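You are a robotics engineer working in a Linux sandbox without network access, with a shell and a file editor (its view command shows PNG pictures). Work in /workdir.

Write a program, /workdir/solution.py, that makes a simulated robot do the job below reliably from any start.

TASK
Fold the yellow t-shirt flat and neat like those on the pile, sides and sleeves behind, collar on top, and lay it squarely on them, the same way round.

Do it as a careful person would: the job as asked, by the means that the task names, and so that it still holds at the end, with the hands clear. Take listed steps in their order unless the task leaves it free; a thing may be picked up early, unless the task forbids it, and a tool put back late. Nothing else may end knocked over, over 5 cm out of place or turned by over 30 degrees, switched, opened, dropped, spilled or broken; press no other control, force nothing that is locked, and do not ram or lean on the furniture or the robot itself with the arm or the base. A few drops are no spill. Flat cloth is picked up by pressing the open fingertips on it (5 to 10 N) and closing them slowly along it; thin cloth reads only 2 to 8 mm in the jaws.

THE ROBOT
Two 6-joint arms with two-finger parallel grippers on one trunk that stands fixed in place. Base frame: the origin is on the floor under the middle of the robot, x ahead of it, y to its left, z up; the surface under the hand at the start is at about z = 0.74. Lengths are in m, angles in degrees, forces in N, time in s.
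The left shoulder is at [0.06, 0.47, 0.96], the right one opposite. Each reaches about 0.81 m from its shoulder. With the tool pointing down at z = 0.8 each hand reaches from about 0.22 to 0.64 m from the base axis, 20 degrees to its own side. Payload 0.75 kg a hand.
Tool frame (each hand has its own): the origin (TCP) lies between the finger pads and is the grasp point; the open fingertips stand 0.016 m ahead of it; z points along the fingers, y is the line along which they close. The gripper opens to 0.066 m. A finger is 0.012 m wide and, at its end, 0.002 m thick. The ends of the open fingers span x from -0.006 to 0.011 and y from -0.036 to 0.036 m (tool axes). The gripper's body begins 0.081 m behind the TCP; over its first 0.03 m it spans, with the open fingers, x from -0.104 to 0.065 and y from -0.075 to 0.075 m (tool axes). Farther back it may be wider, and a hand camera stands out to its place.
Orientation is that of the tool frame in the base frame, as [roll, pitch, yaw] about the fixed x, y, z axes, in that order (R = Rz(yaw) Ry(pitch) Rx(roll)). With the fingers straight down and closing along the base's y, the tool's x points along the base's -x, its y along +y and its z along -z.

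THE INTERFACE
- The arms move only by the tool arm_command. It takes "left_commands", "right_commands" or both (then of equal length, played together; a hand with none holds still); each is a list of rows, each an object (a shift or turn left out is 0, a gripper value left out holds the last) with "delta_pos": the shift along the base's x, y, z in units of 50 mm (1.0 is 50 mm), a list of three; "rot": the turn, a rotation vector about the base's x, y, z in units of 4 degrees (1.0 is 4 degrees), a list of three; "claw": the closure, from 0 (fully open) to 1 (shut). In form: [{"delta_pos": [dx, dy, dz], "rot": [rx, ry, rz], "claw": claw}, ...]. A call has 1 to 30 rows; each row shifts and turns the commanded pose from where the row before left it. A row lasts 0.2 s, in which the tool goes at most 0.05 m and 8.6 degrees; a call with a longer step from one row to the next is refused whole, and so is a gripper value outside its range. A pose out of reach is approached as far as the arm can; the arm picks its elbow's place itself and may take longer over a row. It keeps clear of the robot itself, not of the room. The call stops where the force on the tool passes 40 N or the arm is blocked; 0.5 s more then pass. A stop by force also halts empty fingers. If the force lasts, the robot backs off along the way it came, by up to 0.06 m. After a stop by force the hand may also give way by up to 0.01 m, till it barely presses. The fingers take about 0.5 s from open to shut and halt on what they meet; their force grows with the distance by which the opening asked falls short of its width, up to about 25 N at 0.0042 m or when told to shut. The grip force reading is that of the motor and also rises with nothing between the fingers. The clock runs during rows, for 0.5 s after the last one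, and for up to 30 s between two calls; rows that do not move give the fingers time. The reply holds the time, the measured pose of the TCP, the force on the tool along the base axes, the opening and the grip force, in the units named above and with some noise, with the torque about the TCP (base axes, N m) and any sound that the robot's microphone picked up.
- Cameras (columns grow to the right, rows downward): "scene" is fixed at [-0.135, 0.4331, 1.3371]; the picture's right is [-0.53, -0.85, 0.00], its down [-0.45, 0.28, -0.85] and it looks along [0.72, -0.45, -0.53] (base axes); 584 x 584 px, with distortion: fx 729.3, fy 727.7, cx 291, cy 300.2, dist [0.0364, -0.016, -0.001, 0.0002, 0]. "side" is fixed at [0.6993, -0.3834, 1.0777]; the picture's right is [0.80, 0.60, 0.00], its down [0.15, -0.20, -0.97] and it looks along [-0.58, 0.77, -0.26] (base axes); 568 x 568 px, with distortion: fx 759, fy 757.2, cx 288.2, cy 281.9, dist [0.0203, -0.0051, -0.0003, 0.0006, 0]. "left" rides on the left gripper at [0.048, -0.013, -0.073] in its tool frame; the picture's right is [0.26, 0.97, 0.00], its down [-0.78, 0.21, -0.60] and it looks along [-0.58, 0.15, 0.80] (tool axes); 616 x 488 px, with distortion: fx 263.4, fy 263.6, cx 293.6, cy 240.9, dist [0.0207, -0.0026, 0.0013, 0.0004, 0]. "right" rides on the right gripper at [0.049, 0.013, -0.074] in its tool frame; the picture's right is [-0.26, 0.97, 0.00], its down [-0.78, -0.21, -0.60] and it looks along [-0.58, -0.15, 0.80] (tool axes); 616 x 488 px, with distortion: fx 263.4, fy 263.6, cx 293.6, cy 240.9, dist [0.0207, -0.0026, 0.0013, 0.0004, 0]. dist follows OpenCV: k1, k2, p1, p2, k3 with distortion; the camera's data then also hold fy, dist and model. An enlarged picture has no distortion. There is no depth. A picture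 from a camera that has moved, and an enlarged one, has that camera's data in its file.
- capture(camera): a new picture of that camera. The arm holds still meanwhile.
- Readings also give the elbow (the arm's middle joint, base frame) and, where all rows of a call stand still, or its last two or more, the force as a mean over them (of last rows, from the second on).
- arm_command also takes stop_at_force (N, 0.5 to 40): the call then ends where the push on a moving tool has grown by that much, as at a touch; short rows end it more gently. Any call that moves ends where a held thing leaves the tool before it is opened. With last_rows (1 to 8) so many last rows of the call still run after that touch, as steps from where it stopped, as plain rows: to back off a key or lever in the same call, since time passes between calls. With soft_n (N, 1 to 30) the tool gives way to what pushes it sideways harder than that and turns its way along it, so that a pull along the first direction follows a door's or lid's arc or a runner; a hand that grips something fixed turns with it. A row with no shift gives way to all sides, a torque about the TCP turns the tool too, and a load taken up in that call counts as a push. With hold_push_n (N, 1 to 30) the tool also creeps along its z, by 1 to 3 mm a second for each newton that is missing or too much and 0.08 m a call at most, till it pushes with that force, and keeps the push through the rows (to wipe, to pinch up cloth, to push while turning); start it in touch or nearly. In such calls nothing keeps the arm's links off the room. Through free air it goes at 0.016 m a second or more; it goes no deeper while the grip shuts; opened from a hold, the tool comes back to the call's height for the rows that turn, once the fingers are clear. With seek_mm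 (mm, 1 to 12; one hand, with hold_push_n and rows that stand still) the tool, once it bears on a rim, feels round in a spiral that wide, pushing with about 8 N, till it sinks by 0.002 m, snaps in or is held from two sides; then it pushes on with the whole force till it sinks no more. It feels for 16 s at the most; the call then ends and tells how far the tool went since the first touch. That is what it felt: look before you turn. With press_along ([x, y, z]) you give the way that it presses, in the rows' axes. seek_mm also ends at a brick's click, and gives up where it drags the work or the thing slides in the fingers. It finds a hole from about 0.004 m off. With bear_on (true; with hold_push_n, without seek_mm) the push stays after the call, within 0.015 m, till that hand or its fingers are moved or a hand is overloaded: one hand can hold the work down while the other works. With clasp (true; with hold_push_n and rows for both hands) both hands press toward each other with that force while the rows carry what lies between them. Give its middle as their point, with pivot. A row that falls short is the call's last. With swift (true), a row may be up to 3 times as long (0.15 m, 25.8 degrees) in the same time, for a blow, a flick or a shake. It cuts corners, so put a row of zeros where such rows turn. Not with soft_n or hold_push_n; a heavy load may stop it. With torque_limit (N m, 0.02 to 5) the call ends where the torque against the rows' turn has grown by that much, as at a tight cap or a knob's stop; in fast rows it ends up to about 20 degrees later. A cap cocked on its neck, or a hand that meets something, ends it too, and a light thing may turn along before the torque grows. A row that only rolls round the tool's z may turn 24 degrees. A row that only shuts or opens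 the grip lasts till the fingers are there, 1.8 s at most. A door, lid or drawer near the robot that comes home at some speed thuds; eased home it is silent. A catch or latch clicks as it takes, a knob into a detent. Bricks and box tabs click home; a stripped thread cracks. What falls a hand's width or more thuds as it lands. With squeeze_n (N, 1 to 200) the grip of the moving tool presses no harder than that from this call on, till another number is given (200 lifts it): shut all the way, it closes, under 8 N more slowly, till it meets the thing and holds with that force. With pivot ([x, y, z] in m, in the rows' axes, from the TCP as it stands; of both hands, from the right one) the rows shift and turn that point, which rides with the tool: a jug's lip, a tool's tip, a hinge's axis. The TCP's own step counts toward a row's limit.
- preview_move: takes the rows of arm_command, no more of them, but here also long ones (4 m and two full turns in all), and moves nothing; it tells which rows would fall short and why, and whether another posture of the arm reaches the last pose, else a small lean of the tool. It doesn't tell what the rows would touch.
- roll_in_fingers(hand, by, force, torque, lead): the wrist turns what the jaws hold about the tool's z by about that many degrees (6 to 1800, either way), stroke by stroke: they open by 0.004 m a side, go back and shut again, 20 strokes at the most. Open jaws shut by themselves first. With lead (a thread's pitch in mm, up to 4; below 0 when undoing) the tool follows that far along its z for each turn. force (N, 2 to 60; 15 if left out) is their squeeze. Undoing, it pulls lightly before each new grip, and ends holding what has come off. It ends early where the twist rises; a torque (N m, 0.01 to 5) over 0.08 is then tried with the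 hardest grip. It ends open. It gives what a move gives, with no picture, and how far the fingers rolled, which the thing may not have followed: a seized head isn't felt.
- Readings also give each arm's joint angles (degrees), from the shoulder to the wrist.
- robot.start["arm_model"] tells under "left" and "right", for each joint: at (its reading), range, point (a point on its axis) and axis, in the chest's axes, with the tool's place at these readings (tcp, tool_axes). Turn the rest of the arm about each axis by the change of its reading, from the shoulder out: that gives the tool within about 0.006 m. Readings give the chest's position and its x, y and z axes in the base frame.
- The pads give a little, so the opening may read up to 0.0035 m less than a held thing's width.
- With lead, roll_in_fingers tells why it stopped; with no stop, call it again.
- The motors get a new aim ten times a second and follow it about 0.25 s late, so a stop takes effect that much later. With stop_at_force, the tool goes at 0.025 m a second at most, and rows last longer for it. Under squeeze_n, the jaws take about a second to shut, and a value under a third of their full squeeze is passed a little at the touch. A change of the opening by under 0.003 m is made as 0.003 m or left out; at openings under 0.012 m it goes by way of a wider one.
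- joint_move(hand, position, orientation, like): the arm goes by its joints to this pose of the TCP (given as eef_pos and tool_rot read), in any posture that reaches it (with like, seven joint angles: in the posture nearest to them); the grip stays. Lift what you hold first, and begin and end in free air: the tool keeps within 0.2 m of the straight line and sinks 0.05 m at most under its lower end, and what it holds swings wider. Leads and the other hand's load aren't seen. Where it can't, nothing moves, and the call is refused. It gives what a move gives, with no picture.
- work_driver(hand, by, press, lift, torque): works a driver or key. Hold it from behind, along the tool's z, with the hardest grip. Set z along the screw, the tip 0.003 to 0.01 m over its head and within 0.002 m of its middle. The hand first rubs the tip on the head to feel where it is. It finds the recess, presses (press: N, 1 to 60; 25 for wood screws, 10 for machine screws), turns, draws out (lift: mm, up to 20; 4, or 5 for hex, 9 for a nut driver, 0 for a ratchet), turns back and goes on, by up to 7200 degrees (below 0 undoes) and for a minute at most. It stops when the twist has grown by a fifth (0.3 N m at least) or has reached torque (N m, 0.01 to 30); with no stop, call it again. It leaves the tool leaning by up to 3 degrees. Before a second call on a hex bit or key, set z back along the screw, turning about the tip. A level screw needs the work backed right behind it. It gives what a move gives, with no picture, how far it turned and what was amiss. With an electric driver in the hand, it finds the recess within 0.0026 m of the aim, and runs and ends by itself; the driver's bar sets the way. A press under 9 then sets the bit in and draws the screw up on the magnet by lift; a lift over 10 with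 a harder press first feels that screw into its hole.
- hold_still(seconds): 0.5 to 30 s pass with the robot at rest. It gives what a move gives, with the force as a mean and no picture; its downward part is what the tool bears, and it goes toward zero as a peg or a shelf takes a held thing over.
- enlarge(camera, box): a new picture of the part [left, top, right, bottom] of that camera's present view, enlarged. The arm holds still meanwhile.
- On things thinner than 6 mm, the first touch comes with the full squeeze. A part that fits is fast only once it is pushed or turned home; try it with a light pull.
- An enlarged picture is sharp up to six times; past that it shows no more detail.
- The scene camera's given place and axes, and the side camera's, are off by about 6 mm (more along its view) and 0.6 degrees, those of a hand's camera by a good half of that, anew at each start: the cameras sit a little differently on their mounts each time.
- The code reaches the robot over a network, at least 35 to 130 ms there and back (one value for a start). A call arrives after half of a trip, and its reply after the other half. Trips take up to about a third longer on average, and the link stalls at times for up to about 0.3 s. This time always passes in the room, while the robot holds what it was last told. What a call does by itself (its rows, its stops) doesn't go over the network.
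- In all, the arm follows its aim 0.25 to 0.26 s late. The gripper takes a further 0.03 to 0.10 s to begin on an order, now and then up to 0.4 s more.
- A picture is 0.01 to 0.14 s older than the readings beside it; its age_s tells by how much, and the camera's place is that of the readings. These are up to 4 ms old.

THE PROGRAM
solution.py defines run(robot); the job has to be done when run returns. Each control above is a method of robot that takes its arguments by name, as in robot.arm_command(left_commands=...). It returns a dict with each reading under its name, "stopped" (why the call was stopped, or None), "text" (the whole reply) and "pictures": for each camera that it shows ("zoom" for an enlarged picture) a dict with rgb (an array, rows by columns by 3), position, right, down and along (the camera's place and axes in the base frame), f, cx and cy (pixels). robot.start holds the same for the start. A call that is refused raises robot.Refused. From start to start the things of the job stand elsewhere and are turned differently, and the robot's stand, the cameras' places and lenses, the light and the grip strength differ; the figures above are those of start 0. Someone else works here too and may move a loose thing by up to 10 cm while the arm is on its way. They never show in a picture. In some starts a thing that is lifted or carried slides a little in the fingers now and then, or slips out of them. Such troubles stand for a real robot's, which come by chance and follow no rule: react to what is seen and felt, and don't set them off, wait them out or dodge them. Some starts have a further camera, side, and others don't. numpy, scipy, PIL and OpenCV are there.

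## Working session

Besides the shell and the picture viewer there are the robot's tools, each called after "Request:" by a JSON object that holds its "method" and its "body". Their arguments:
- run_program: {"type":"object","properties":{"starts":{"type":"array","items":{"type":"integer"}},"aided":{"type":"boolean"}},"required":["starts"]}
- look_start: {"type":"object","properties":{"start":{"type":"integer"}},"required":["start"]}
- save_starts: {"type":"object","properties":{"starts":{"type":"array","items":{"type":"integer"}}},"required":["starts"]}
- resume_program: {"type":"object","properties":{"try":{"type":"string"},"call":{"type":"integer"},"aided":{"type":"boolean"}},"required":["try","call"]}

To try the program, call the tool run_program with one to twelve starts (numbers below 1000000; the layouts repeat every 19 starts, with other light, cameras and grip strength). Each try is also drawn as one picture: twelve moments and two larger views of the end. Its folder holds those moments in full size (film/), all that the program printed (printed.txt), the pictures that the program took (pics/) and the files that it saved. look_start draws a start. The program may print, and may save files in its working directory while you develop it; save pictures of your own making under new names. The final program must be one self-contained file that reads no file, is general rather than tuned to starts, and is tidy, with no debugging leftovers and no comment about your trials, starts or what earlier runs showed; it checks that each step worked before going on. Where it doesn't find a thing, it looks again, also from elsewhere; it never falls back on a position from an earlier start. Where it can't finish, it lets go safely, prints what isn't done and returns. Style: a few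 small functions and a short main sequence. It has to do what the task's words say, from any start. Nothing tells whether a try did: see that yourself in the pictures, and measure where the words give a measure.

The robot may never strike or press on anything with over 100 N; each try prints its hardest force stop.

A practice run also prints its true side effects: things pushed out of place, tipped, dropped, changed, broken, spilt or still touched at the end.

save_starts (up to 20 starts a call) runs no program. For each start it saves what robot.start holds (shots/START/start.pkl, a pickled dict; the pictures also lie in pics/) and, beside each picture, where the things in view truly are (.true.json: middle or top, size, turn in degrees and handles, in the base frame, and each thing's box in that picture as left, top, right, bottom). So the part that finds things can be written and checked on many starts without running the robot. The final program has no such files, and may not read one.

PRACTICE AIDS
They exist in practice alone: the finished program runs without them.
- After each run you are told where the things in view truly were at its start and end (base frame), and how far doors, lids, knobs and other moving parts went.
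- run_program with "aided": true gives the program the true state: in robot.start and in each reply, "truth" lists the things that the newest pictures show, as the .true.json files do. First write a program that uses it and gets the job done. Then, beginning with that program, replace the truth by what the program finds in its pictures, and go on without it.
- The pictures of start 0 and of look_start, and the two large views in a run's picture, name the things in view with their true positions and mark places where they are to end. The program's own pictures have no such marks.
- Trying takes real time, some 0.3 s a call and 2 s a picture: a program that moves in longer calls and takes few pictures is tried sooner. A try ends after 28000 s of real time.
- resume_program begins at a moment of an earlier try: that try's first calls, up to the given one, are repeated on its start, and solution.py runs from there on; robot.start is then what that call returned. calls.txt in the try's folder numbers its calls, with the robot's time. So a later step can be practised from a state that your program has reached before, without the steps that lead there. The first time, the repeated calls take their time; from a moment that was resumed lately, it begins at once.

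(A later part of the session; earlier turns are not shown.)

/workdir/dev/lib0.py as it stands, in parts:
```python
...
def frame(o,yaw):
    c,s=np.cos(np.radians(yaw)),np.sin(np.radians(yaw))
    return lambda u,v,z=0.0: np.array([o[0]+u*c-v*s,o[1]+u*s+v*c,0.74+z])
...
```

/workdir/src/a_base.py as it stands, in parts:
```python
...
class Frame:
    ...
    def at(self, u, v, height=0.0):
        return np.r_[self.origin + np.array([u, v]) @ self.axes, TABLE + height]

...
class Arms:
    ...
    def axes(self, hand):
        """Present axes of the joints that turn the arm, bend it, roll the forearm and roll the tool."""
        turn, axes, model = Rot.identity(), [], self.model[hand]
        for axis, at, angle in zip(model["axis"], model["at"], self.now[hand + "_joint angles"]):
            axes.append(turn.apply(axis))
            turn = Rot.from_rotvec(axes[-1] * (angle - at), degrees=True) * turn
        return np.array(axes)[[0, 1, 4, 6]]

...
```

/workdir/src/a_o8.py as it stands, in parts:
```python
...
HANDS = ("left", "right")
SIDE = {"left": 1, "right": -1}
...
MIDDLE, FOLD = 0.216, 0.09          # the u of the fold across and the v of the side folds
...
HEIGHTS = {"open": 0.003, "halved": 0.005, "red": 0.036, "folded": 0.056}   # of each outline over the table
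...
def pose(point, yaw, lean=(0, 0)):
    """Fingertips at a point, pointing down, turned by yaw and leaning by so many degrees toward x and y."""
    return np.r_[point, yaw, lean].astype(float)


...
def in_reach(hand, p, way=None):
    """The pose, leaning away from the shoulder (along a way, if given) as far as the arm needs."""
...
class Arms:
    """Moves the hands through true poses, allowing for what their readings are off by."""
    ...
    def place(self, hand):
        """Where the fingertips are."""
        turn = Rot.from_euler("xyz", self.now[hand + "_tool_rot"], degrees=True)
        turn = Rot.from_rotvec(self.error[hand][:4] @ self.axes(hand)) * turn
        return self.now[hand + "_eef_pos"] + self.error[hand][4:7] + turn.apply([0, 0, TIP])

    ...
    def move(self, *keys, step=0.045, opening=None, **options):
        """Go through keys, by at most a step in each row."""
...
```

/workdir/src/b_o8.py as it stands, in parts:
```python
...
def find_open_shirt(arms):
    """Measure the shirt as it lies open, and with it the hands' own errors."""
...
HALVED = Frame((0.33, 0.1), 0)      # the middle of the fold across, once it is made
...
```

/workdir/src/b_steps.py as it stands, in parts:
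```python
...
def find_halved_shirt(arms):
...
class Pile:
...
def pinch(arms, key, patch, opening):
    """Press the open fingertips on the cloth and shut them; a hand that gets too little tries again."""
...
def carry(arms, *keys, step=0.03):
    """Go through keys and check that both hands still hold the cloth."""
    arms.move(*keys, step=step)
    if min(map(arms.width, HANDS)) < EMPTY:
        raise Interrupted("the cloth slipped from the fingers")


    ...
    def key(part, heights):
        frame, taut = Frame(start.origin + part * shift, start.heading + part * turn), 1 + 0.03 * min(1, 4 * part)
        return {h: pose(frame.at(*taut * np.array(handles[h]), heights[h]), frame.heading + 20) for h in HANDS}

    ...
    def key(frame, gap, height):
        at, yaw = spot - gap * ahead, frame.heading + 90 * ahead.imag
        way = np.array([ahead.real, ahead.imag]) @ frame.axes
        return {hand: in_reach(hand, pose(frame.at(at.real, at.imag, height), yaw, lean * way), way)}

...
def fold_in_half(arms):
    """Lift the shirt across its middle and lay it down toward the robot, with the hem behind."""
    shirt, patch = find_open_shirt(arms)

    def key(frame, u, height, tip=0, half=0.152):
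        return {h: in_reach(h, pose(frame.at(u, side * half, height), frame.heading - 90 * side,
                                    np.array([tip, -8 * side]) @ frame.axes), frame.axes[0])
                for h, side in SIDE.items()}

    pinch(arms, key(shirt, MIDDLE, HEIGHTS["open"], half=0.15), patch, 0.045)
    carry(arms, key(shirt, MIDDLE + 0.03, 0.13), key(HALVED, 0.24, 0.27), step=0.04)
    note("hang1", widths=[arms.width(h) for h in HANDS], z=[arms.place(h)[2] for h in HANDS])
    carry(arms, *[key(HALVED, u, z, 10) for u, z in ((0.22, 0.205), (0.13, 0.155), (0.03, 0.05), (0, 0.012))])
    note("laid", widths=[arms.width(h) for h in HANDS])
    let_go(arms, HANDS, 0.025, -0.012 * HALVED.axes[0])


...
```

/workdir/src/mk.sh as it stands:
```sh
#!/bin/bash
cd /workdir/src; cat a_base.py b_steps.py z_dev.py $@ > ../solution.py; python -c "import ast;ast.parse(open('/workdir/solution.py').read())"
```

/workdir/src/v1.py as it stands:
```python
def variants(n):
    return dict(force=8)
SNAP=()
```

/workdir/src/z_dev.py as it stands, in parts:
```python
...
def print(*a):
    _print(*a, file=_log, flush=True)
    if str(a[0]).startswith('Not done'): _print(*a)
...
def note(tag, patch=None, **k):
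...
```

View /workdir/pics/m.png

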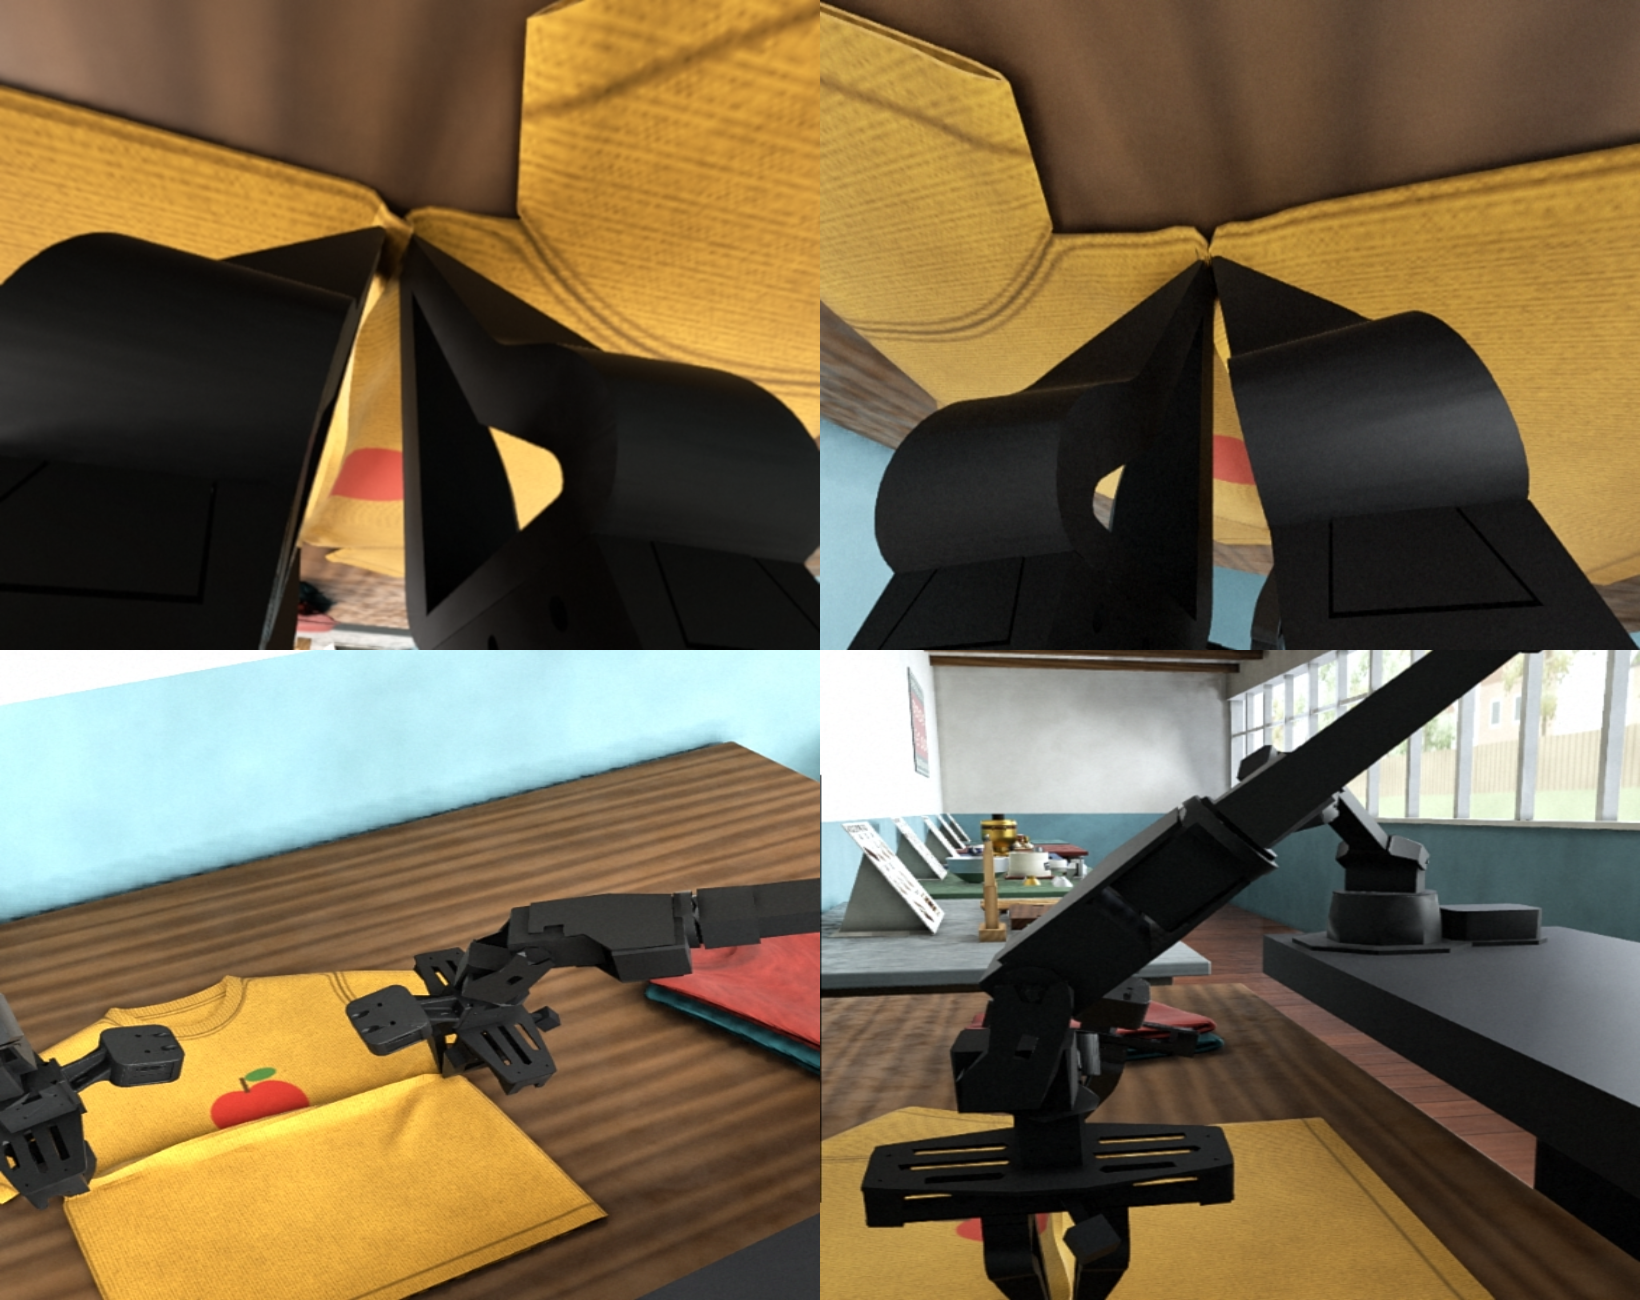

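```bash
cd /workdir; for f in src/b_o[1-6].py src/b_old.py src/b_s1.py; do echo $f; grep -A9 "^def fold_in_half" $f | grep -A3 "def key" | cut -c1-170; done; cat > dev/pinch.py <<'E'
import glob,re,numpy as np,runpy,sys
g=runpy.run_path('/workdir/src/a_base.py'); R=[]
for r in sorted(glob.glob('/workdir/runs/'+(sys.argv[1] if len(sys.argv)>1 else '0[3-6]')+'*_start*')):
    try: T=open(r+'/log.txt').read()
    except: continue
    a=T.split(' half:')[0]; p=re.findall(r'pinch: widths=(\S+) miss=(\S+)',a); s=re.search(r'open: shirt=\((.*?)\)',a); h=re.findall(r'hang1: widths=(\S+)',a)
    if not p or not s or not h: continue
    x,y,hd=map(float,s[1].split()); F=g['Frame']((x,y),hd)
    for i,(hand,side) in enumerate(g['SIDE'].items()):
        q=g['in_reach'](hand,g['pose'](F.at(0.216,side*0.15,0.003),hd-90*side,np.array([0,-8*side])@F.axes),F.axes[0])
        R.append([int(r.split('start')[1])%19,i,(q[4:]@F.axes.T)[0],eval(p[0][0])[i]*1000,eval(h[0])[i]*1000,np.linalg.norm(q[:2]-g['SHOULDER'][hand][:2]),len(p)])
R=np.array(R); np.set_printoptions(precision=1,suppress=True,linewidth=200)
for i in (0,1):
    for L in range(19):
        m=R[(R[:,0]==L)&(R[:,1]==i)]
        if len(m): print('LR'[i],L,'lean %.0f reach %.2f'%(m[:,2].mean(),m[:,5].mean()),np.sort(m[:,3]),'| hang',np.sort(m[:,4]))
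E
python dev/pinch.py
```

```text
src/b_o1.py
    def key(frame, u, height, tip=0, half=0.152):
        return {h: in_reach(h, pose(frame.at(u, SIDE[h] * half, height), frame.heading - 90 * SIDE[h],
                                    np.array([tip, -8 * SIDE[h]]) @ frame.axes), frame.axes[0]) for h in HANDS}

src/b_o2.py
    def key(frame, u, height, tip=0, half=0.152):
        return {h: in_reach(h, pose(frame.at(u, SIDE[h] * half, height), frame.heading - 90 * SIDE[h],
                                    np.array([tip, -8 * SIDE[h]]) @ frame.axes), frame.axes[0]) for h in HANDS}

src/b_o3.py
    def key(frame, u, height, tip=0, half=0.152):
        return {h: in_reach(h, pose(frame.at(u, SIDE[h] * half, height), frame.heading - 90 * SIDE[h],
                                    np.array([tip, -8 * SIDE[h]]) @ frame.axes), frame.axes[0]) for h in HANDS}

src/b_o4.py
    def key(frame, u, height, tip=0, half=0.152):
        return {h: in_reach(h, pose(frame.at(u, SIDE[h] * half, height), frame.heading - 90 * SIDE[h],
                                    np.array([tip, -8 * SIDE[h]]) @ frame.axes), frame.axes[0]) for h in HANDS}

src/b_o5.py
    def key(frame, u, height, tip=0, half=0.152):
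        return {h: in_reach(h, pose(frame.at(u, side * half, height), frame.heading - 90 * side,
                                    np.array([tip, -8 * side]) @ frame.axes), frame.axes[0])
                for h, side in SIDE.items()}
src/b_o6.py
    def key(frame, u, height, tip=0, half=0.152):
        return {h: in_reach(h, pose(frame.at(u, side * half, height), frame.heading - 90 * side,
                                    np.array([tip, -8 * side]) @ frame.axes), frame.axes[0])
                for h, side in SIDE.items()}
src/b_old.py
src/b_s1.py
L 0 lean 0 reach 0.43 [2.8 3.  3.1 3.7 4.2 5.1 5.2 5.9 5.9] | hang [2.7 2.9 3.  3.1 3.4 3.7 4.  4.8 4.8]
L 1 lean -0 reach 0.53 [2.9 3.6 4.8 5.5 5.8 5.9] | hang [2.9 2.9 3.2 3.2 3.3 4.3]
L 2 lean -0 reach 0.56 [3.  3.1 3.1 3.1 3.3 3.8 3.8 5.4 5.7 6.1 6.3] | hang [3.  3.  3.1 3.1 3.1 3.2 3.2 3.2 3.4 3.8 3.8]
L 3 lean -0 reach 0.47 [3.  3.  3.  3.1 3.3 3.4 4.  4.3 4.9 5.5 5.9 6.5 6.6 6.8] | hang [2.7 2.7 3.  3.  3.1 3.2 3.2 3.2 3.4 3.6 4.3 4.4 5.3 5.4]
L 4 lean -0 reach 0.45 [3.1 3.2 3.2 3.3 3.4 3.4 3.5 4.2 4.4 6.5 6.8] | hang [3.1 3.1 3.2 3.2 3.2 3.3 3.4 3.4 3.4 4.2 4.2]
L 5 lean -0 reach 0.55 [3.  3.  3.2 3.2 3.2 3.2 3.8 4.5 4.8 6.1] | hang [3.  3.  3.  3.  3.  3.  3.2 3.8 3.9 4.5]
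L 6 lean 0 reach 0.52 [3.  3.  3.2 4.1 4.4 5.9 6.7] | hang [3.  3.  3.1 3.2 3.5 4.1 4.1]
L 7 lean -0 reach 0.49 [3.1 3.1 3.4 3.4 4.3 5.3 5.4] | hang [2.9 2.9 2.9 2.9 3.4 3.4 4. ]
L 8 lean -0 reach 0.46 [3.  3.1 3.2 4.3 4.5 4.7 5.8 6.1 6.2] | hang [2.8 2.9 3.1 3.2 3.2 3.2 4.2 4.3 4.4]
L 9 lean -0 reach 0.49 [4.  5.6 5.8 5.8 6.3] | hang [3.1 3.2 3.2 3.3 4. ]
L 10 lean -0 reach 0.39 [3.  3.  3.1 3.3 3.3 3.4 3.5 5.5 5.8 5.9 6.  6.1 6.2 6.3 6.5 7.1] | hang [2.8 3.  3.  3.  3.  3.1 3.1 3.1 3.2 3.2 3.3 3.3 3.4 3.4 3.5 3.5]
L 11 lean 0 reach 0.45 [3.3 3.5 4.  5.4 5.5 5.8] | hang [3.1 3.2 3.2 3.3 3.4 3.9]
L 12 lean -0 reach 0.50 [3.1 3.1 3.8 4.  5.8 6.2] | hang [3.1 3.1 3.1 3.1 3.5 3.9]
L 13 lean -0 reach 0.51 [3.1 3.2 3.9 5.5 6. ] | hang [2.9 2.9 3.1 3.2 3.9]
L 14 lean 0 reach 0.47 [5.4 5.7 6.5 6.6] | hang [3.1 3.1 3.2 4.6]
L 15 lean -0 reach 0.52 [3.2 3.2 4.  4.  4.4 5.5 5.5 5.6 5.6 5.7 6.3 6.4 6.6 7. ] | hang [2.7 2.9 3.  3.1 3.1 3.2 3.2 3.2 3.4 3.8 4.  4.  5.3 5.3]
L 16 lean 0 reach 0.57 [2.5 2.7 2.7 2.8 2.8 2.8 2.9 2.9 2.9 2.9 3.1 3.1 3.1 5.1 5.2 5.6] | hang [2.7 2.7 2.7 2.8 2.8 2.9 2.9 2.9 2.9 2.9 3.1 3.1 3.1 3.2 3.2 4.7]
L 17 lean 0 reach 0.54 [3.2 3.3 3.3 3.8 4.5 5.  5.5 5.7 5.8] | hang [3.  3.1 3.2 3.3 3.3 3.4 3.4 3.7 4.2]
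L 18 lean 0 reach 0.44 [3.1 3.4 3.5 3.6 3.7 4.  6.5 7.1] | hang [2.9 3.1 3.2 3.4 3.4 3.5 3.5 3.6]
R 0 lean -0 reach 0.57 [3.  3.2 3.4 3.8 4.9 5.1 5.6 5.9 6.2] | hang [2.7 2.9 3.  3.  3.1 3.1 3.1 3.6 4.5]
R 1 lean 0 reach 0.50 [3.2 3.2 3.2 6.2 6.6 6.8] | hang [2.9 3.2 3.2 3.3 3.4 5.5]
R 2 lean 0 reach 0.43 [3.2 3.9 3.9 4.  4.5 5.4 5.7 6.1 6.5 6.8 7. ] | hang [3.  3.  3.  3.1 3.2 3.2 3.2 3.6 3.6 3.8 4.2]
R 3 lean 0 reach 0.54 [2.2 2.3 3.2 3.2 3.3 3.3 3.5 4.2 4.2 4.5 4.9 5.4 5.6 6.5] | hang [3.  3.  3.  3.1 3.1 3.1 3.3 3.5 4.  4.  4.2 4.2 4.3 4.3]
R 4 lean 0 reach 0.53 [2.6 3.2 3.2 3.2 3.4 3.7 4.2 4.3 5.5 6.2 6.6] | hang [2.2 3.  3.1 3.1 3.2 3.2 3.2 3.5 3.5 3.9 5.6]
R 5 lean 0 reach 0.45 [3.5 3.6 3.6 3.8 4.  4.2 4.3 4.6 4.6 6.3] | hang [3.  3.3 3.3 3.4 3.4 3.6 3.7 3.8 4.  4.3]
R 6 lean -0 reach 0.46 [2.5 3.  3.9 4.1 5.1 5.6 7.3] | hang [2.6 3.  3.4 3.5 3.7 4.3 4.6]
R 7 lean 0 reach 0.54 [2.7 2.7 2.9 3.  3.1 4.2 5.3] | hang [2.6 2.7 2.9 2.9 2.9 3.  4.1]
R 8 lean 0 reach 0.56 [2.7 2.9 3.  3.4 4.  5.  5.8 5.9 6.4] | hang [2.7 2.7 2.9 3.1 3.2 3.4 4.  4.6 5.3]
R 9 lean 0 reach 0.48 [3.  3.3 4.8 4.9 5.4] | hang [2.9 2.9 3.  3.1 3.9]
R 10 lean 0 reach 0.57 [2.  2.3 2.6 2.7 2.9 3.  3.3 3.6 3.7 5.3 5.5 5.7 5.7 5.7 6.1 6.4] | hang [2.6 2.7 2.7 2.8 3.  3.  3.  3.  3.  3.  3.1 3.2 3.4 3.5 3.5 3.7]
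R 11 lean 15 reach 0.64 [1.8 2.1 3.  3.2 3.9 4.3] | hang [2.  2.8 3.  3.1 3.7 4.1]
R 12 lean 0 reach 0.43 [2.9 3.  4.7 5.3 5.3 6.2] | hang [2.8 2.8 2.9 2.9 3.  4.3]
R 13 lean 0 reach 0.46 [3.3 3.3 3.5 4.3 7. ] | hang [3.1 3.1 3.1 3.4 4.1]
R 14 lean -0 reach 0.51 [3.1 3.2 6.2 6.5] | hang [2.7 2.7 3.  3.2]
R 15 lean 0 reach 0.52 [3.  3.2 3.4 3.4 3.6 3.9 4.2 4.2 4.4 4.4 4.6 4.8 5.5 5.9] | hang [2.8 2.8 2.8 3.1 3.2 3.2 3.4 3.5 3.6 3.9 3.9 4.1 4.3 4.5]
R 16 lean -0 reach 0.45 [3.  3.  3.1 3.2 3.5 3.8 3.8 4.1 4.6 4.7 5.1 5.3 5.5 5.5 6.2 6.6] | hang [2.6 2.7 2.7 2.9 2.9 2.9 3.  3.1 3.1 3.5 3.5 3.5 3.8 4.1 4.1 4.4]
R 17 lean -0 reach 0.49 [4.3 4.8 4.8 5.3 5.6 5.7 5.9 6.2 6.5] | hang [2.9 2.9 3.  3.2 3.3 4.1 4.3 4.3 4.5]
R 18 lean -0 reach 0.58 [3.  3.1 3.1 5.3 5.5 5.7 5.9 7. ] | hang [2.8 2.8 2.9 3.  3.1 3.1 3.2 3.6]
```

```bash
cd /workdir; python - <<'E'
p='src/b_steps.py'; s=open(p).read()
old=s[s.index("    def key(frame, u, height, tip=0, half=0.152):"):s.index("    carry(arms, key(shirt, MIDDLE + 0.03")]
new='''    def key(frame, u, height, tip=0, half=0.152, way=0):
        return {h: in_reach(h, pose(frame.at(u, side * half, height), frame.heading - 90 * side,
                                    np.array([tip, -8 * side]) @ frame.axes), frame.axes[way])
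                for h, side in SIDE.items()}

    # Reaching leans the hands sideways here, so that both fingertips bear on the cloth.
    pinch(arms, key(shirt, MIDDLE, HEIGHTS["open"], half=0.15, way=1), patch, 0.045)
'''
s=s.replace(old,new); open(p,'w').write(s)
E
cat > src/p1.py <<'E'

def dev_run(robot):
    arms = Arms(robot)
    fold_in_half(arms)
    find_halved_shirt(arms)
E
bash src/mk.sh v1.py p1.py
```

```text
(no output)
```

Request:
{"method": "run_program", "body": {"starts": [11,30,49,68,87,106,125,144,163,182,201,581], "aided": true}}

```text
start 11: the program ran to its end; ended at 37 s after 34 calls; force stops 0; side effects: none; picture: runs/064_start11/film.png
truly, at the start (base frame, m): yellow t-shirt middle [0.497, 0.162, 0.742], its own corners (two of the hem, then the upper outer ends) [[0.273, 0.337, 0.742], [0.259, 0.005, 0.742], [0.602, -0.095, 0.743], [0.622, 0.409, 0.743]], the middle of its top edge [0.7, 0.153, 0.742], 100% lying open; folded red t-shirt middle [0.43, -0.306, 0.771], turned -72.0 degrees; folded teal t-shirt middle [0.428, -0.3, 0.75], turned -75.0 degrees
truly, at the end (base frame, m): yellow t-shirt middle [0.418, 0.091, 0.746], its own corners (two of the hem, then the upper outer ends) [[0.509, 0.258, 0.742], [0.501, -0.073, 0.742], [0.423, -0.095, 0.741], [0.439, 0.27, 0.741]], the middle of its top edge [0.54, 0.083, 0.742], 56% lying open; folded red t-shirt middle [0.43, -0.306, 0.771], turned -72.0 degrees; folded teal t-shirt middle [0.428, -0.3, 0.75], turned -75.0 degrees

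start 30: the program ran to its end; ended at 35 s after 34 calls; force stops 0; side effects: none; picture: runs/064_start30/film.png
truly, at the start (base frame, m): yellow t-shirt middle [0.497, 0.162, 0.742], its own corners (two of the hem, then the upper outer ends) [[0.273, 0.337, 0.742], [0.259, 0.005, 0.742], [0.602, -0.095, 0.743], [0.622, 0.409, 0.743]], the middle of its top edge [0.7, 0.153, 0.742], 100% lying open; folded red t-shirt middle [0.43, -0.306, 0.771], turned -72.0 degrees; folded teal t-shirt middle [0.428, -0.3, 0.75], turned -75.0 degrees
truly, at the end (base frame, m): yellow t-shirt middle [0.416, 0.098, 0.747], its own corners (two of the hem, then the upper outer ends) [[0.492, 0.251, 0.742], [0.499, -0.065, 0.748], [0.426, -0.098, 0.741], [0.428, 0.268, 0.741]], the middle of its top edge [0.536, 0.094, 0.742], 54% lying open; folded red t-shirt middle [0.43, -0.306, 0.771], turned -72.0 degrees; folded teal t-shirt middle [0.428, -0.3, 0.75], turned -75.0 degrees

start 49: the program ran to its end; ended at 20 s after 21 calls; force stops 1, the hardest at 40 N; side effects: vt shirt is still touched; picture: runs/064_start49/film.png
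truly, at the start (base frame, m): yellow t-shirt middle [0.497, 0.162, 0.742], its own corners (two of the hem, then the upper outer ends) [[0.273, 0.337, 0.742], [0.259, 0.005, 0.742], [0.602, -0.095, 0.743], [0.622, 0.409, 0.743]], the middle of its top edge [0.7, 0.153, 0.742], 100% lying open; folded red t-shirt middle [0.43, -0.306, 0.771], turned -72.0 degrees; folded teal t-shirt middle [0.428, -0.3, 0.75], turned -75.0 degrees
truly, at the end (base frame, m): yellow t-shirt middle [0.511, 0.157, 0.77], its own corners (two of the hem, then the upper outer ends) [[0.403, 0.358, 0.742], [0.319, 0.036, 0.745], [0.582, -0.094, 0.741], [0.524, 0.363, 0.741]], the middle of its top edge [0.659, 0.161, 0.742], 73% lying open; folded red t-shirt middle [0.43, -0.306, 0.771], turned -72.0 degrees; folded teal t-shirt middle [0.428, -0.3, 0.75], turned -75.0 degrees
EXC Interrupted('stopped in row 8 (right hand): the force on the tool passed its limit at 40 N (the read

start 68: the program ran to its end; ended at 36 s after 34 calls; force stops 0; side effects: none; picture: runs/064_start68/film.png
truly, at the start (base frame, m): yellow t-shirt middle [0.497, 0.162, 0.742], its own corners (two of the hem, then the upper outer ends) [[0.272, 0.337, 0.742], [0.259, 0.005, 0.742], [0.602, -0.095, 0.743], [0.622, 0.409, 0.743]], the middle of its top edge [0.7, 0.154, 0.742], 100% lying open; folded red t-shirt middle [0.43, -0.306, 0.771], turned -72.0 degrees; folded teal t-shirt middle [0.428, -0.3, 0.75], turned -75.0 degrees
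truly, at the end (base frame, m): yellow t-shirt middle [0.416, 0.095, 0.747], its own corners (two of the hem, then the upper outer ends) [[0.521, 0.242, 0.743], [0.51, -0.07, 0.742], [0.418, -0.103, 0.741], [0.413, 0.269, 0.741]], the middle of its top edge [0.53, 0.097, 0.744], 52% lying open; folded red t-shirt middle [0.43, -0.306, 0.771], turned -72.0 degrees; folded teal t-shirt middle [0.428, -0.3, 0.75], turned -75.0 degrees

start 87: the program ran to its end; ended at 37 s after 34 calls; force stops 0; side effects: none; picture: runs/064_start87/film.png
truly, at the start (base frame, m): yellow t-shirt middle [0.497, 0.162, 0.742], its own corners (two of the hem, then the upper outer ends) [[0.273, 0.337, 0.742], [0.259, 0.005, 0.742], [0.602, -0.095, 0.743], [0.622, 0.409, 0.743]], the middle of its top edge [0.7, 0.153, 0.742], 100% lying open; folded red t-shirt middle [0.43, -0.306, 0.771], turned -72.0 degrees; folded teal t-shirt middle [0.428, -0.3, 0.75], turned -75.0 degrees
truly, at the end (base frame, m): yellow t-shirt middle [0.419, 0.098, 0.746], its own corners (two of the hem, then the upper outer ends) [[0.518, 0.26, 0.742], [0.511, -0.067, 0.742], [0.431, -0.088, 0.741], [0.424, 0.275, 0.741]], the middle of its top edge [0.537, 0.098, 0.742], 54% lying open; folded red t-shirt middle [0.43, -0.306, 0.771], turned -72.0 degrees; folded teal t-shirt middle [0.428, -0.3, 0.75], turned -75.0 degrees

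start 106: the program ran to its end; ended at 37 s after 35 calls; force stops 0; side effects: none; picture: runs/064_start106/film.png
truly, at the start (base frame, m): yellow t-shirt middle [0.497, 0.162, 0.742], its own corners (two of the hem, then the upper outer ends) [[0.273, 0.337, 0.742], [0.259, 0.005, 0.742], [0.602, -0.095, 0.743], [0.622, 0.409, 0.743]], the middle of its top edge [0.7, 0.153, 0.742], 100% lying open; folded red t-shirt middle [0.43, -0.306, 0.771], turned -72.0 degrees; folded teal t-shirt middle [0.428, -0.3, 0.75], turned -75.0 degrees
truly, at the end (base frame, m): yellow t-shirt middle [0.417, 0.102, 0.746], its own corners (two of the hem, then the upper outer ends) [[0.504, 0.263, 0.742], [0.498, -0.067, 0.742], [0.45, -0.101, 0.741], [0.416, 0.271, 0.741]], the middle of its top edge [0.541, 0.11, 0.742], 56% lying open; folded red t-shirt middle [0.43, -0.306, 0.771], turned -72.0 degrees; folded teal t-shirt middle [0.428, -0.3, 0.75], turned -75.0 degrees

start 125: the program ran to its end; ended at 38 s after 34 calls; force stops 0; side effects: none; picture: runs/064_start125/film.png
truly, at the start (base frame, m): yellow t-shirt middle [0.497, 0.162, 0.742], its own corners (two of the hem, then the upper outer ends) [[0.273, 0.337, 0.742], [0.259, 0.005, 0.742], [0.602, -0.095, 0.743], [0.622, 0.409, 0.743]], the middle of its top edge [0.7, 0.153, 0.742], 100% lying open; folded red t-shirt middle [0.43, -0.306, 0.771], turned -72.0 degrees; folded teal t-shirt middle [0.428, -0.3, 0.75], turned -75.0 degrees
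truly, at the end (base frame, m): yellow t-shirt middle [0.416, 0.101, 0.746], its own corners (two of the hem, then the upper outer ends) [[0.508, 0.263, 0.742], [0.495, -0.065, 0.742], [0.432, -0.086, 0.741], [0.424, 0.259, 0.741]], the middle of its top edge [0.536, 0.102, 0.742], 55% lying open; folded red t-shirt middle [0.43, -0.306, 0.771], turned -72.0 degrees; folded teal t-shirt middle [0.428, -0.3, 0.75], turned -75.0 degrees

start 144: the program ran to its end; ended at 24 s after 22 calls; force stops 1, the hardest at 40 N; side effects: vt shirt is still touched; picture: runs/064_start144/film.png
truly, at the start (base frame, m): yellow t-shirt middle [0.497, 0.162, 0.742], its own corners (two of the hem, then the upper outer ends) [[0.273, 0.337, 0.742], [0.259, 0.005, 0.742], [0.602, -0.095, 0.743], [0.622, 0.409, 0.743]], the middle of its top edge [0.7, 0.153, 0.742], 100% lying open; folded red t-shirt middle [0.43, -0.306, 0.771], turned -72.0 degrees; folded teal t-shirt middle [0.428, -0.3, 0.75], turned -75.0 degrees
truly, at the end (base frame, m): yellow t-shirt middle [0.516, 0.159, 0.778], its own corners (two of the hem, then the upper outer ends) [[0.37, 0.329, 0.742], [0.354, -0.003, 0.742], [0.578, -0.086, 0.742], [0.553, 0.394, 0.741]], the middle of its top edge [0.667, 0.163, 0.742], 75% lying open; folded red t-shirt middle [0.43, -0.306, 0.771], turned -72.0 degrees; folded teal t-shirt middle [0.428, -0.3, 0.75], turned -75.0 degrees
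EXC Interrupted('stopped in row 7 (left hand): the force on the tool passed its limit at 40 N (the readi

start 163: the program ran to its end; ended at 38 s after 34 calls; force stops 0; side effects: none; picture: runs/064_start163/film.png
truly, at the start (base frame, m): yellow t-shirt middle [0.497, 0.162, 0.742], its own corners (two of the hem, then the upper outer ends) [[0.273, 0.337, 0.742], [0.259, 0.005, 0.742], [0.602, -0.095, 0.743], [0.622, 0.409, 0.743]], the middle of its top edge [0.7, 0.153, 0.742], 100% lying open; folded red t-shirt middle [0.43, -0.306, 0.771], turned -72.0 degrees; folded teal t-shirt middle [0.428, -0.3, 0.75], turned -75.0 degrees
truly, at the end (base frame, m): yellow t-shirt middle [0.417, 0.1, 0.746], its own corners (two of the hem, then the upper outer ends) [[0.513, 0.256, 0.742], [0.502, -0.066, 0.742], [0.426, -0.091, 0.741], [0.425, 0.275, 0.741]], the middle of its top edge [0.537, 0.101, 0.742], 55% lying open; folded red t-shirt middle [0.43, -0.306, 0.771], turned -72.0 degrees; folded teal t-shirt middle [0.428, -0.3, 0.75], turned -75.0 degrees

start 182: the program ran to its end; ended at 35 s after 34 calls; force stops 0; side effects: none; picture: runs/064_start182/film.png
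truly, at the start (base frame, m): yellow t-shirt middle [0.497, 0.162, 0.742], its own corners (two of the hem, then the upper outer ends) [[0.272, 0.337, 0.742], [0.259, 0.005, 0.742], [0.602, -0.095, 0.743], [0.622, 0.409, 0.743]], the middle of its top edge [0.7, 0.154, 0.742], 100% lying open; folded red t-shirt middle [0.43, -0.306, 0.771], turned -72.0 degrees; folded teal t-shirt middle [0.428, -0.3, 0.75], turned -75.0 degrees
truly, at the end (base frame, m): yellow t-shirt middle [0.418, 0.101, 0.747], its own corners (two of the hem, then the upper outer ends) [[0.509, 0.257, 0.742], [0.501, -0.068, 0.746], [0.435, -0.081, 0.741], [0.418, 0.267, 0.741]], the middle of its top edge [0.535, 0.101, 0.742], 53% lying open; folded red t-shirt middle [0.43, -0.306, 0.771], turned -72.0 degrees; folded teal t-shirt middle [0.428, -0.3, 0.75], turned -75.0 degrees

start 201: the program ran to its end; ended at 35 s after 34 calls; force stops 0; side effects: none; picture: runs/064_start201/film.png
truly, at the start (base frame, m): yellow t-shirt middle [0.497, 0.162, 0.742], its own corners (two of the hem, then the upper outer ends) [[0.273, 0.337, 0.742], [0.259, 0.005, 0.742], [0.602, -0.095, 0.743], [0.622, 0.409, 0.743]], the middle of its top edge [0.7, 0.153, 0.742], 100% lying open; folded red t-shirt middle [0.43, -0.306, 0.771], turned -72.0 degrees; folded teal t-shirt middle [0.428, -0.3, 0.75], turned -75.0 degrees
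truly, at the end (base frame, m): yellow t-shirt middle [0.42, 0.093, 0.747], its own corners (two of the hem, then the upper outer ends) [[0.499, 0.25, 0.744], [0.515, -0.071, 0.742], [0.441, -0.088, 0.741], [0.416, 0.26, 0.741]], the middle of its top edge [0.535, 0.095, 0.744], 54% lying open; folded red t-shirt middle [0.43, -0.306, 0.771], turned -72.0 degrees; folded teal t-shirt middle [0.428, -0.3, 0.75], turned -75.0 degrees

start 581: the program ran to its end; ended at 40 s after 36 calls; force stops 0; side effects: none; picture: runs/064_start581/film.png
truly, at the start (base frame, m): yellow t-shirt middle [0.497, 0.162, 0.742], its own corners (two of the hem, then the upper outer ends) [[0.273, 0.337, 0.742], [0.259, 0.005, 0.742], [0.602, -0.095, 0.743], [0.622, 0.409, 0.743]], the middle of its top edge [0.7, 0.153, 0.742], 100% lying open; folded red t-shirt middle [0.43, -0.306, 0.771], turned -72.0 degrees; folded teal t-shirt middle [0.428, -0.3, 0.75], turned -75.0 degrees
truly, at the end (base frame, m): yellow t-shirt middle [0.419, 0.1, 0.747], its own corners (two of the hem, then the upper outer ends) [[0.513, 0.261, 0.742], [0.509, -0.067, 0.742], [0.431, -0.096, 0.741], [0.419, 0.262, 0.741]], the middle of its top edge [0.537, 0.103, 0.742], 53% lying open; folded red t-shirt middle [0.43, -0.306, 0.771], turned -72.0 degrees; folded teal t-shirt middle [0.428, -0.3, 0.75], turned -75.0 degrees
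```

```bash
cd /workdir; for r in runs/064_*; do echo "== $r"; grep -E "pinch|hang1|laid|NOTE|half:" $r/log.txt | cut -c1-230; done
```

```text
== runs/064_start106
#22 t22 pinch: widths=[0.0068,0.0036] miss=[[0.0055,-0.0014,-0.0032],[0.0026,0.0052,0.0083]]
#23 t25 hang1: widths=[0.0034,0.0034] z=[0.9995,0.9722]
#24 t28 laid: widths=[0.0034,0.0034]
#35 t36 half: shirt=(0.102 0.103 0.4) fold=0.2052 misfit=0.0087 area=0.0856
== runs/064_start11
#21 t22 pinch: widths=[0.0059,0.004] miss=[[0.0041,-0.0009,0.0006],[0.004,0.006,0.0092]]
#22 t24 hang1: widths=[0.0033,0.0039] z=[1.0012,0.9733]
#23 t28 laid: widths=[0.0033,0.0038]
#34 t36 half: shirt=(0.103 0.111 -3.4) fold=0.2102 misfit=0.0088 area=0.0822
== runs/064_start125
#21 t22 pinch: widths=[0.0064,0.0044] miss=[[0.0052,-0.0009,-0.0008],[0.0055,0.0061,0.0091]]
#22 t25 hang1: widths=[0.003,0.0041] z=[0.9997,0.973]
#23 t28 laid: widths=[0.003,0.0046]
#34 t37 half: shirt=(0.100 0.106 -0.8) fold=0.2099 misfit=0.0094 area=0.0826
== runs/064_start144
#21 t22 pinch: widths=[0.004,0.0036] miss=[[0.0028,-0.0,-0.0009],[0.0062,0.0043,0.0058]]
   NOTE stopped in row 7 (left hand): the force on the tool passed its limit at 40 N #22 [[0.516, 0.31, 0.875], [0.492, -0.003, 0.852]]
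== runs/064_start163
#21 t22 pinch: widths=[0.0067,0.0035] miss=[[0.0016,-0.0014,0.0004],[0.0052,0.0041,0.0068]]
#22 t25 hang1: widths=[0.003,0.0035] z=[0.9993,0.9748]
#23 t29 laid: widths=[0.003,0.0035]
#34 t37 half: shirt=(0.102 0.108 -1.3) fold=0.2103 misfit=0.0112 area=0.0819
== runs/064_start182
#21 t21 pinch: widths=[0.0065,0.0032] miss=[[0.0053,0.0004,-0.0006],[0.0039,0.003,0.0068]]
#22 t24 hang1: widths=[0.0032,0.003] z=[0.9981,0.9775]
#23 t27 laid: widths=[0.0032,0.0032]
#34 t35 half: shirt=(0.102 0.112 -2.3) fold=0.2127 misfit=0.009 area=0.0801
== runs/064_start201
#21 t21 pinch: widths=[0.0037,0.0067] miss=[[0.0046,-0.0005,-0.0009],[0.005,0.0034,0.0102]]
#22 t24 hang1: widths=[0.0033,0.0033] z=[1.0007,0.9699]
#23 t27 laid: widths=[0.0033,0.0033]
#34 t35 half: shirt=(0.103 0.102 -0.7) fold=0.2175 misfit=0.0223 area=0.0755
== runs/064_start30
#21 t20 pinch: widths=[0.003,0.0032] miss=[[0.0013,0.0001,0.0009],[0.0035,0.0066,0.007]]
#22 t22 hang1: widths=[0.0029,0.003] z=[0.9989,0.9726]
#23 t26 laid: widths=[0.0029,0.0032]
#34 t35 half: shirt=(0.100 0.101 -1.3) fold=0.2087 misfit=0.0079 area=0.0825
== runs/064_start49
#20 t18 pinch: widths=[0.0033,0.0033] miss=[[0.0023,-0.0008,0.0014],[0.0049,0.0055,0.0082]]
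   NOTE stopped in row 8 (right hand): the force on the tool passed its limit at 40 N #21 [[0.518, 0.296, 0.883], [0.48, -0.005, 0.8]]
== runs/064_start581
#23 t25 pinch: widths=[0.003,0.0071] miss=[[0.0047,-0.0013,0.0014],[0.0038,0.0037,0.0067]]
#24 t28 hang1: widths=[0.0029,0.003] z=[1.0012,0.9735]
#25 t31 laid: widths=[0.0029,0.003]
#36 t40 half: shirt=(0.104 0.112 -2.2) fold=0.2122 misfit=0.0253 area=0.0759
== runs/064_start68
#21 t21 pinch: widths=[0.0042,0.0031] miss=[[0.0068,-0.0005,-0.0001],[0.0034,0.0067,0.0088]]
#22 t24 hang1: widths=[0.0039,0.0031] z=[1.0024,0.9733]
#23 t27 laid: widths=[0.0039,0.0031]
#34 t36 half: shirt=(0.097 0.097 -0.2) fold=0.2179 misfit=0.0289 area=0.0736
== runs/064_start87
#21 t22 pinch: widths=[0.0031,0.0056] miss=[[0.004,-0.0,0.0002],[0.0056,0.0063,0.0082]]
#22 t25 hang1: widths=[0.003,0.0031] z=[1.0036,0.9751]
#23 t28 laid: widths=[0.0029,0.0031]
#34 t37 half: shirt=(0.103 0.106 -1.6) fold=0.2127 misfit=0.0094 area=0.081
```

```bash
cd /workdir; cat > src/p1.py <<'E'

def dev_run(robot):
    arms = Arms(robot)
    shirt, patch = find_open_shirt(arms)
    def key(frame, u, height, tip=0, half=0.152, way=0):
        return {h: in_reach(h, pose(frame.at(u, side * half, height), frame.heading - 90 * side,
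                                    np.array([tip, -8 * side]) @ frame.axes), frame.axes[way])
                for h, side in SIDE.items()}
    def show(tag):
        note(tag, gap=np.linalg.norm(arms.place('left') - arms.place('right')), aimgap=np.linalg.norm((arms.pose['left'] - arms.pose['right'])[:3]), f=[np.round(arms.now[h + '_wrist_force']) for h in HANDS],
             miss=[np.round(1000 * (arms.place(h) - arms.pose[h][:3])) for h in HANDS], lean=np.round(arms.pose['right'][4:]), elbow=arms.now['right_joint angles'][3])
    pinch(arms, key(shirt, MIDDLE, HEIGHTS["open"], half=0.15, way=1), patch, 0.045)
    show('at')
    for k in (key(shirt, MIDDLE + 0.03, 0.13), key(HALVED, 0.24, 0.27)):
        a = dict(arms.pose)
        for t in (0.33, 0.67, 1):
            arms.move({h: a[h] + (k[h] - a[h]) * t for h in HANDS}, step=0.04); show('lift')
    for u, z in ((0.22, 0.205), (0.13, 0.155), (0.03, 0.05), (0, 0.012)):
        carry(arms, key(HALVED, u, z, 10)); show('lay')
E
bash src/mk.sh v1.py p1.py
```

```text
(no output)
```

Request:
{"method": "run_program", "body": {"starts": [49,144,30,125,10,16,9,15], "aided": true}}

```text
start 49: the program ran to its end; ended at 33 s after 31 calls; force stops 0; side effects: vt shirt is still touched; picture: runs/065_start49/film.png
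truly, at the start (base frame, m): yellow t-shirt middle [0.497, 0.162, 0.742], its own corners (two of the hem, then the upper outer ends) [[0.273, 0.337, 0.742], [0.259, 0.005, 0.742], [0.602, -0.095, 0.743], [0.622, 0.409, 0.743]], the middle of its top edge [0.7, 0.153, 0.742], 100% lying open; folded red t-shirt middle [0.43, -0.306, 0.771], turned -72.0 degrees; folded teal t-shirt middle [0.428, -0.3, 0.75], turned -75.0 degrees
truly, at the end (base frame, m): yellow t-shirt middle [0.418, 0.1, 0.747], its own corners (two of the hem, then the upper outer ends) [[0.514, 0.262, 0.742], [0.512, -0.062, 0.742], [0.426, -0.083, 0.741], [0.424, 0.277, 0.741]], the middle of its top edge [0.537, 0.099, 0.742], 54% lying open; folded teal t-shirt middle [0.428, -0.3, 0.75], turned -75.0 degrees; folded red t-shirt middle [0.43, -0.306, 0.771], turned -72.0 degrees

start 144: the program ran to its end; ended at 34 s after 31 calls; force stops 0; side effects: vt shirt is still touched; picture: runs/065_start144/film.png
truly, at the start (base frame, m): yellow t-shirt middle [0.497, 0.162, 0.742], its own corners (two of the hem, then the upper outer ends) [[0.273, 0.337, 0.742], [0.259, 0.005, 0.742], [0.602, -0.095, 0.743], [0.622, 0.409, 0.743]], the middle of its top edge [0.7, 0.153, 0.742], 100% lying open; folded red t-shirt middle [0.43, -0.306, 0.771], turned -72.0 degrees; folded teal t-shirt middle [0.428, -0.3, 0.75], turned -75.0 degrees
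truly, at the end (base frame, m): yellow t-shirt middle [0.415, 0.101, 0.747], its own corners (two of the hem, then the upper outer ends) [[0.506, 0.262, 0.742], [0.504, -0.061, 0.742], [0.428, -0.091, 0.741], [0.428, 0.266, 0.741]], the middle of its top edge [0.536, 0.103, 0.742], 54% lying open; folded teal t-shirt middle [0.428, -0.3, 0.75], turned -75.0 degrees; folded red t-shirt middle [0.43, -0.306, 0.771], turned -72.0 degrees

start 30: the program ran to its end; ended at 35 s after 32 calls; force stops 0; side effects: vt shirt is still touched; picture: runs/065_start30/film.png
truly, at the start (base frame, m): yellow t-shirt middle [0.497, 0.162, 0.742], its own corners (two of the hem, then the upper outer ends) [[0.273, 0.337, 0.742], [0.259, 0.005, 0.742], [0.602, -0.095, 0.743], [0.622, 0.409, 0.743]], the middle of its top edge [0.7, 0.153, 0.742], 100% lying open; folded red t-shirt middle [0.43, -0.306, 0.771], turned -72.0 degrees; folded teal t-shirt middle [0.428, -0.3, 0.75], turned -75.0 degrees
truly, at the end (base frame, m): yellow t-shirt middle [0.414, 0.101, 0.748], its own corners (two of the hem, then the upper outer ends) [[0.5, 0.26, 0.742], [0.484, -0.052, 0.752], [0.421, -0.092, 0.741], [0.427, 0.279, 0.741]], the middle of its top edge [0.536, 0.098, 0.742], 54% lying open; folded teal t-shirt middle [0.428, -0.3, 0.75], turned -75.0 degrees; folded red t-shirt middle [0.43, -0.306, 0.771], turned -72.0 degrees

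start 125: the program ran to its end; ended at 35 s after 31 calls; force stops 0; side effects: vt shirt is still touched; picture: runs/065_start125/film.png
truly, at the start (base frame, m): yellow t-shirt middle [0.497, 0.162, 0.742], its own corners (two of the hem, then the upper outer ends) [[0.273, 0.337, 0.742], [0.259, 0.005, 0.742], [0.602, -0.095, 0.743], [0.622, 0.409, 0.743]], the middle of its top edge [0.7, 0.153, 0.742], 100% lying open; folded red t-shirt middle [0.43, -0.306, 0.771], turned -72.0 degrees; folded teal t-shirt middle [0.428, -0.3, 0.75], turned -75.0 degrees
truly, at the end (base frame, m): yellow t-shirt middle [0.414, 0.101, 0.747], its own corners (two of the hem, then the upper outer ends) [[0.507, 0.264, 0.742], [0.506, -0.062, 0.742], [0.423, -0.098, 0.741], [0.431, 0.279, 0.741]], the middle of its top edge [0.536, 0.1, 0.742], 53% lying open; folded teal t-shirt middle [0.428, -0.3, 0.75], turned -75.0 degrees; folded red t-shirt middle [0.43, -0.306, 0.771], turned -72.0 degrees

start 10: the program ran to its end; ended at 34 s after 32 calls; force stops 0; side effects: vt shirt is still touched; picture: runs/065_start10/film.png
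truly, at the start (base frame, m): yellow t-shirt middle [0.424, 0.115, 0.742], its own corners (two of the hem, then the upper outer ends) [[0.181, 0.265, 0.742], [0.205, -0.067, 0.742], [0.557, -0.128, 0.743], [0.521, 0.375, 0.743]], the middle of its top edge [0.627, 0.13, 0.742], 100% lying open; folded red t-shirt middle [0.33, -0.399, 0.771], turned -86.0 degrees; folded teal t-shirt middle [0.331, -0.394, 0.75], turned -89.0 degrees
truly, at the end (base frame, m): yellow t-shirt middle [0.421, 0.095, 0.746], its own corners (two of the hem, then the upper outer ends) [[0.519, 0.268, 0.742], [0.531, -0.046, 0.742], [0.429, -0.085, 0.741], [0.427, 0.273, 0.741]], the middle of its top edge [0.532, 0.091, 0.747], 54% lying open; folded teal t-shirt middle [0.331, -0.394, 0.75], turned -89.0 degrees; folded red t-shirt middle [0.33, -0.399, 0.771], turned -86.0 degrees

start 16: the program ran to its end; ended at 35 s after 31 calls; force stops 0; side effects: vt shirt is still touched; picture: runs/065_start16/film.png
truly, at the start (base frame, m): yellow t-shirt middle [0.464, -0.076, 0.742], its own corners (two of the hem, then the upper outer ends) [[0.248, 0.11, 0.742], [0.219, -0.222, 0.742], [0.557, -0.337, 0.743], [0.6, 0.166, 0.743]], the middle of its top edge [0.666, -0.093, 0.742], 100% lying open; folded red t-shirt middle [0.445, -0.492, 0.771], turned -79.0 degrees; folded teal t-shirt middle [0.445, -0.482, 0.75], turned -81.0 degrees
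truly, at the end (base frame, m): yellow t-shirt middle [0.426, 0.101, 0.746], its own corners (two of the hem, then the upper outer ends) [[0.538, 0.256, 0.742], [0.523, -0.065, 0.741], [0.454, -0.095, 0.741], [0.411, 0.268, 0.741]], the middle of its top edge [0.534, 0.111, 0.753], 55% lying open; folded teal t-shirt middle [0.445, -0.482, 0.75], turned -81.0 degrees; folded red t-shirt middle [0.445, -0.492, 0.771], turned -79.0 degrees

start 9: the program ran to its end; ended at 35 s after 32 calls; force stops 0; side effects: vt shirt is still touched; picture: runs/065_start9/film.png
truly, at the start (base frame, m): yellow t-shirt middle [0.438, -0.007, 0.742], its own corners (two of the hem, then the upper outer ends) [[0.207, 0.16, 0.742], [0.206, -0.173, 0.742], [0.552, -0.26, 0.743], [0.553, 0.245, 0.743]], the middle of its top edge [0.641, -0.008, 0.742], 100% lying open; folded red t-shirt middle [0.435, -0.484, 0.771], turned -84.0 degrees; folded teal t-shirt middle [0.436, -0.477, 0.75], turned -86.0 degrees
truly, at the end (base frame, m): yellow t-shirt middle [0.414, 0.1, 0.747], its own corners (two of the hem, then the upper outer ends) [[0.508, 0.268, 0.742], [0.509, -0.057, 0.742], [0.426, -0.083, 0.741], [0.424, 0.289, 0.741]], the middle of its top edge [0.533, 0.094, 0.742], 53% lying open; folded teal t-shirt middle [0.436, -0.477, 0.75], turned -86.0 degrees; folded red t-shirt middle [0.435, -0.484, 0.771], turned -84.0 degrees

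start 15: the program ran to its end; ended at 35 s after 32 calls; force stops 0; side effects: vt shirt is still touched; picture: runs/065_start15/film.png
truly, at the start (base frame, m): yellow t-shirt middle [0.47, -0.056, 0.742], its own corners (two of the hem, then the upper outer ends) [[0.194, 0.017, 0.742], [0.313, -0.294, 0.742], [0.667, -0.251, 0.743], [0.486, 0.221, 0.743]], the middle of its top edge [0.659, 0.017, 0.742], 100% lying open; folded red t-shirt middle [0.5, -0.512, 0.771], turned -97.0 degrees; folded teal t-shirt middle [0.498, -0.514, 0.75], turned -99.0 degrees
truly, at the end (base frame, m): yellow t-shirt middle [0.42, 0.105, 0.747], its own corners (two of the hem, then the upper outer ends) [[0.506, 0.277, 0.742], [0.512, -0.051, 0.749], [0.438, -0.081, 0.741], [0.419, 0.282, 0.741]], the middle of its top edge [0.538, 0.108, 0.742], 54% lying open
```

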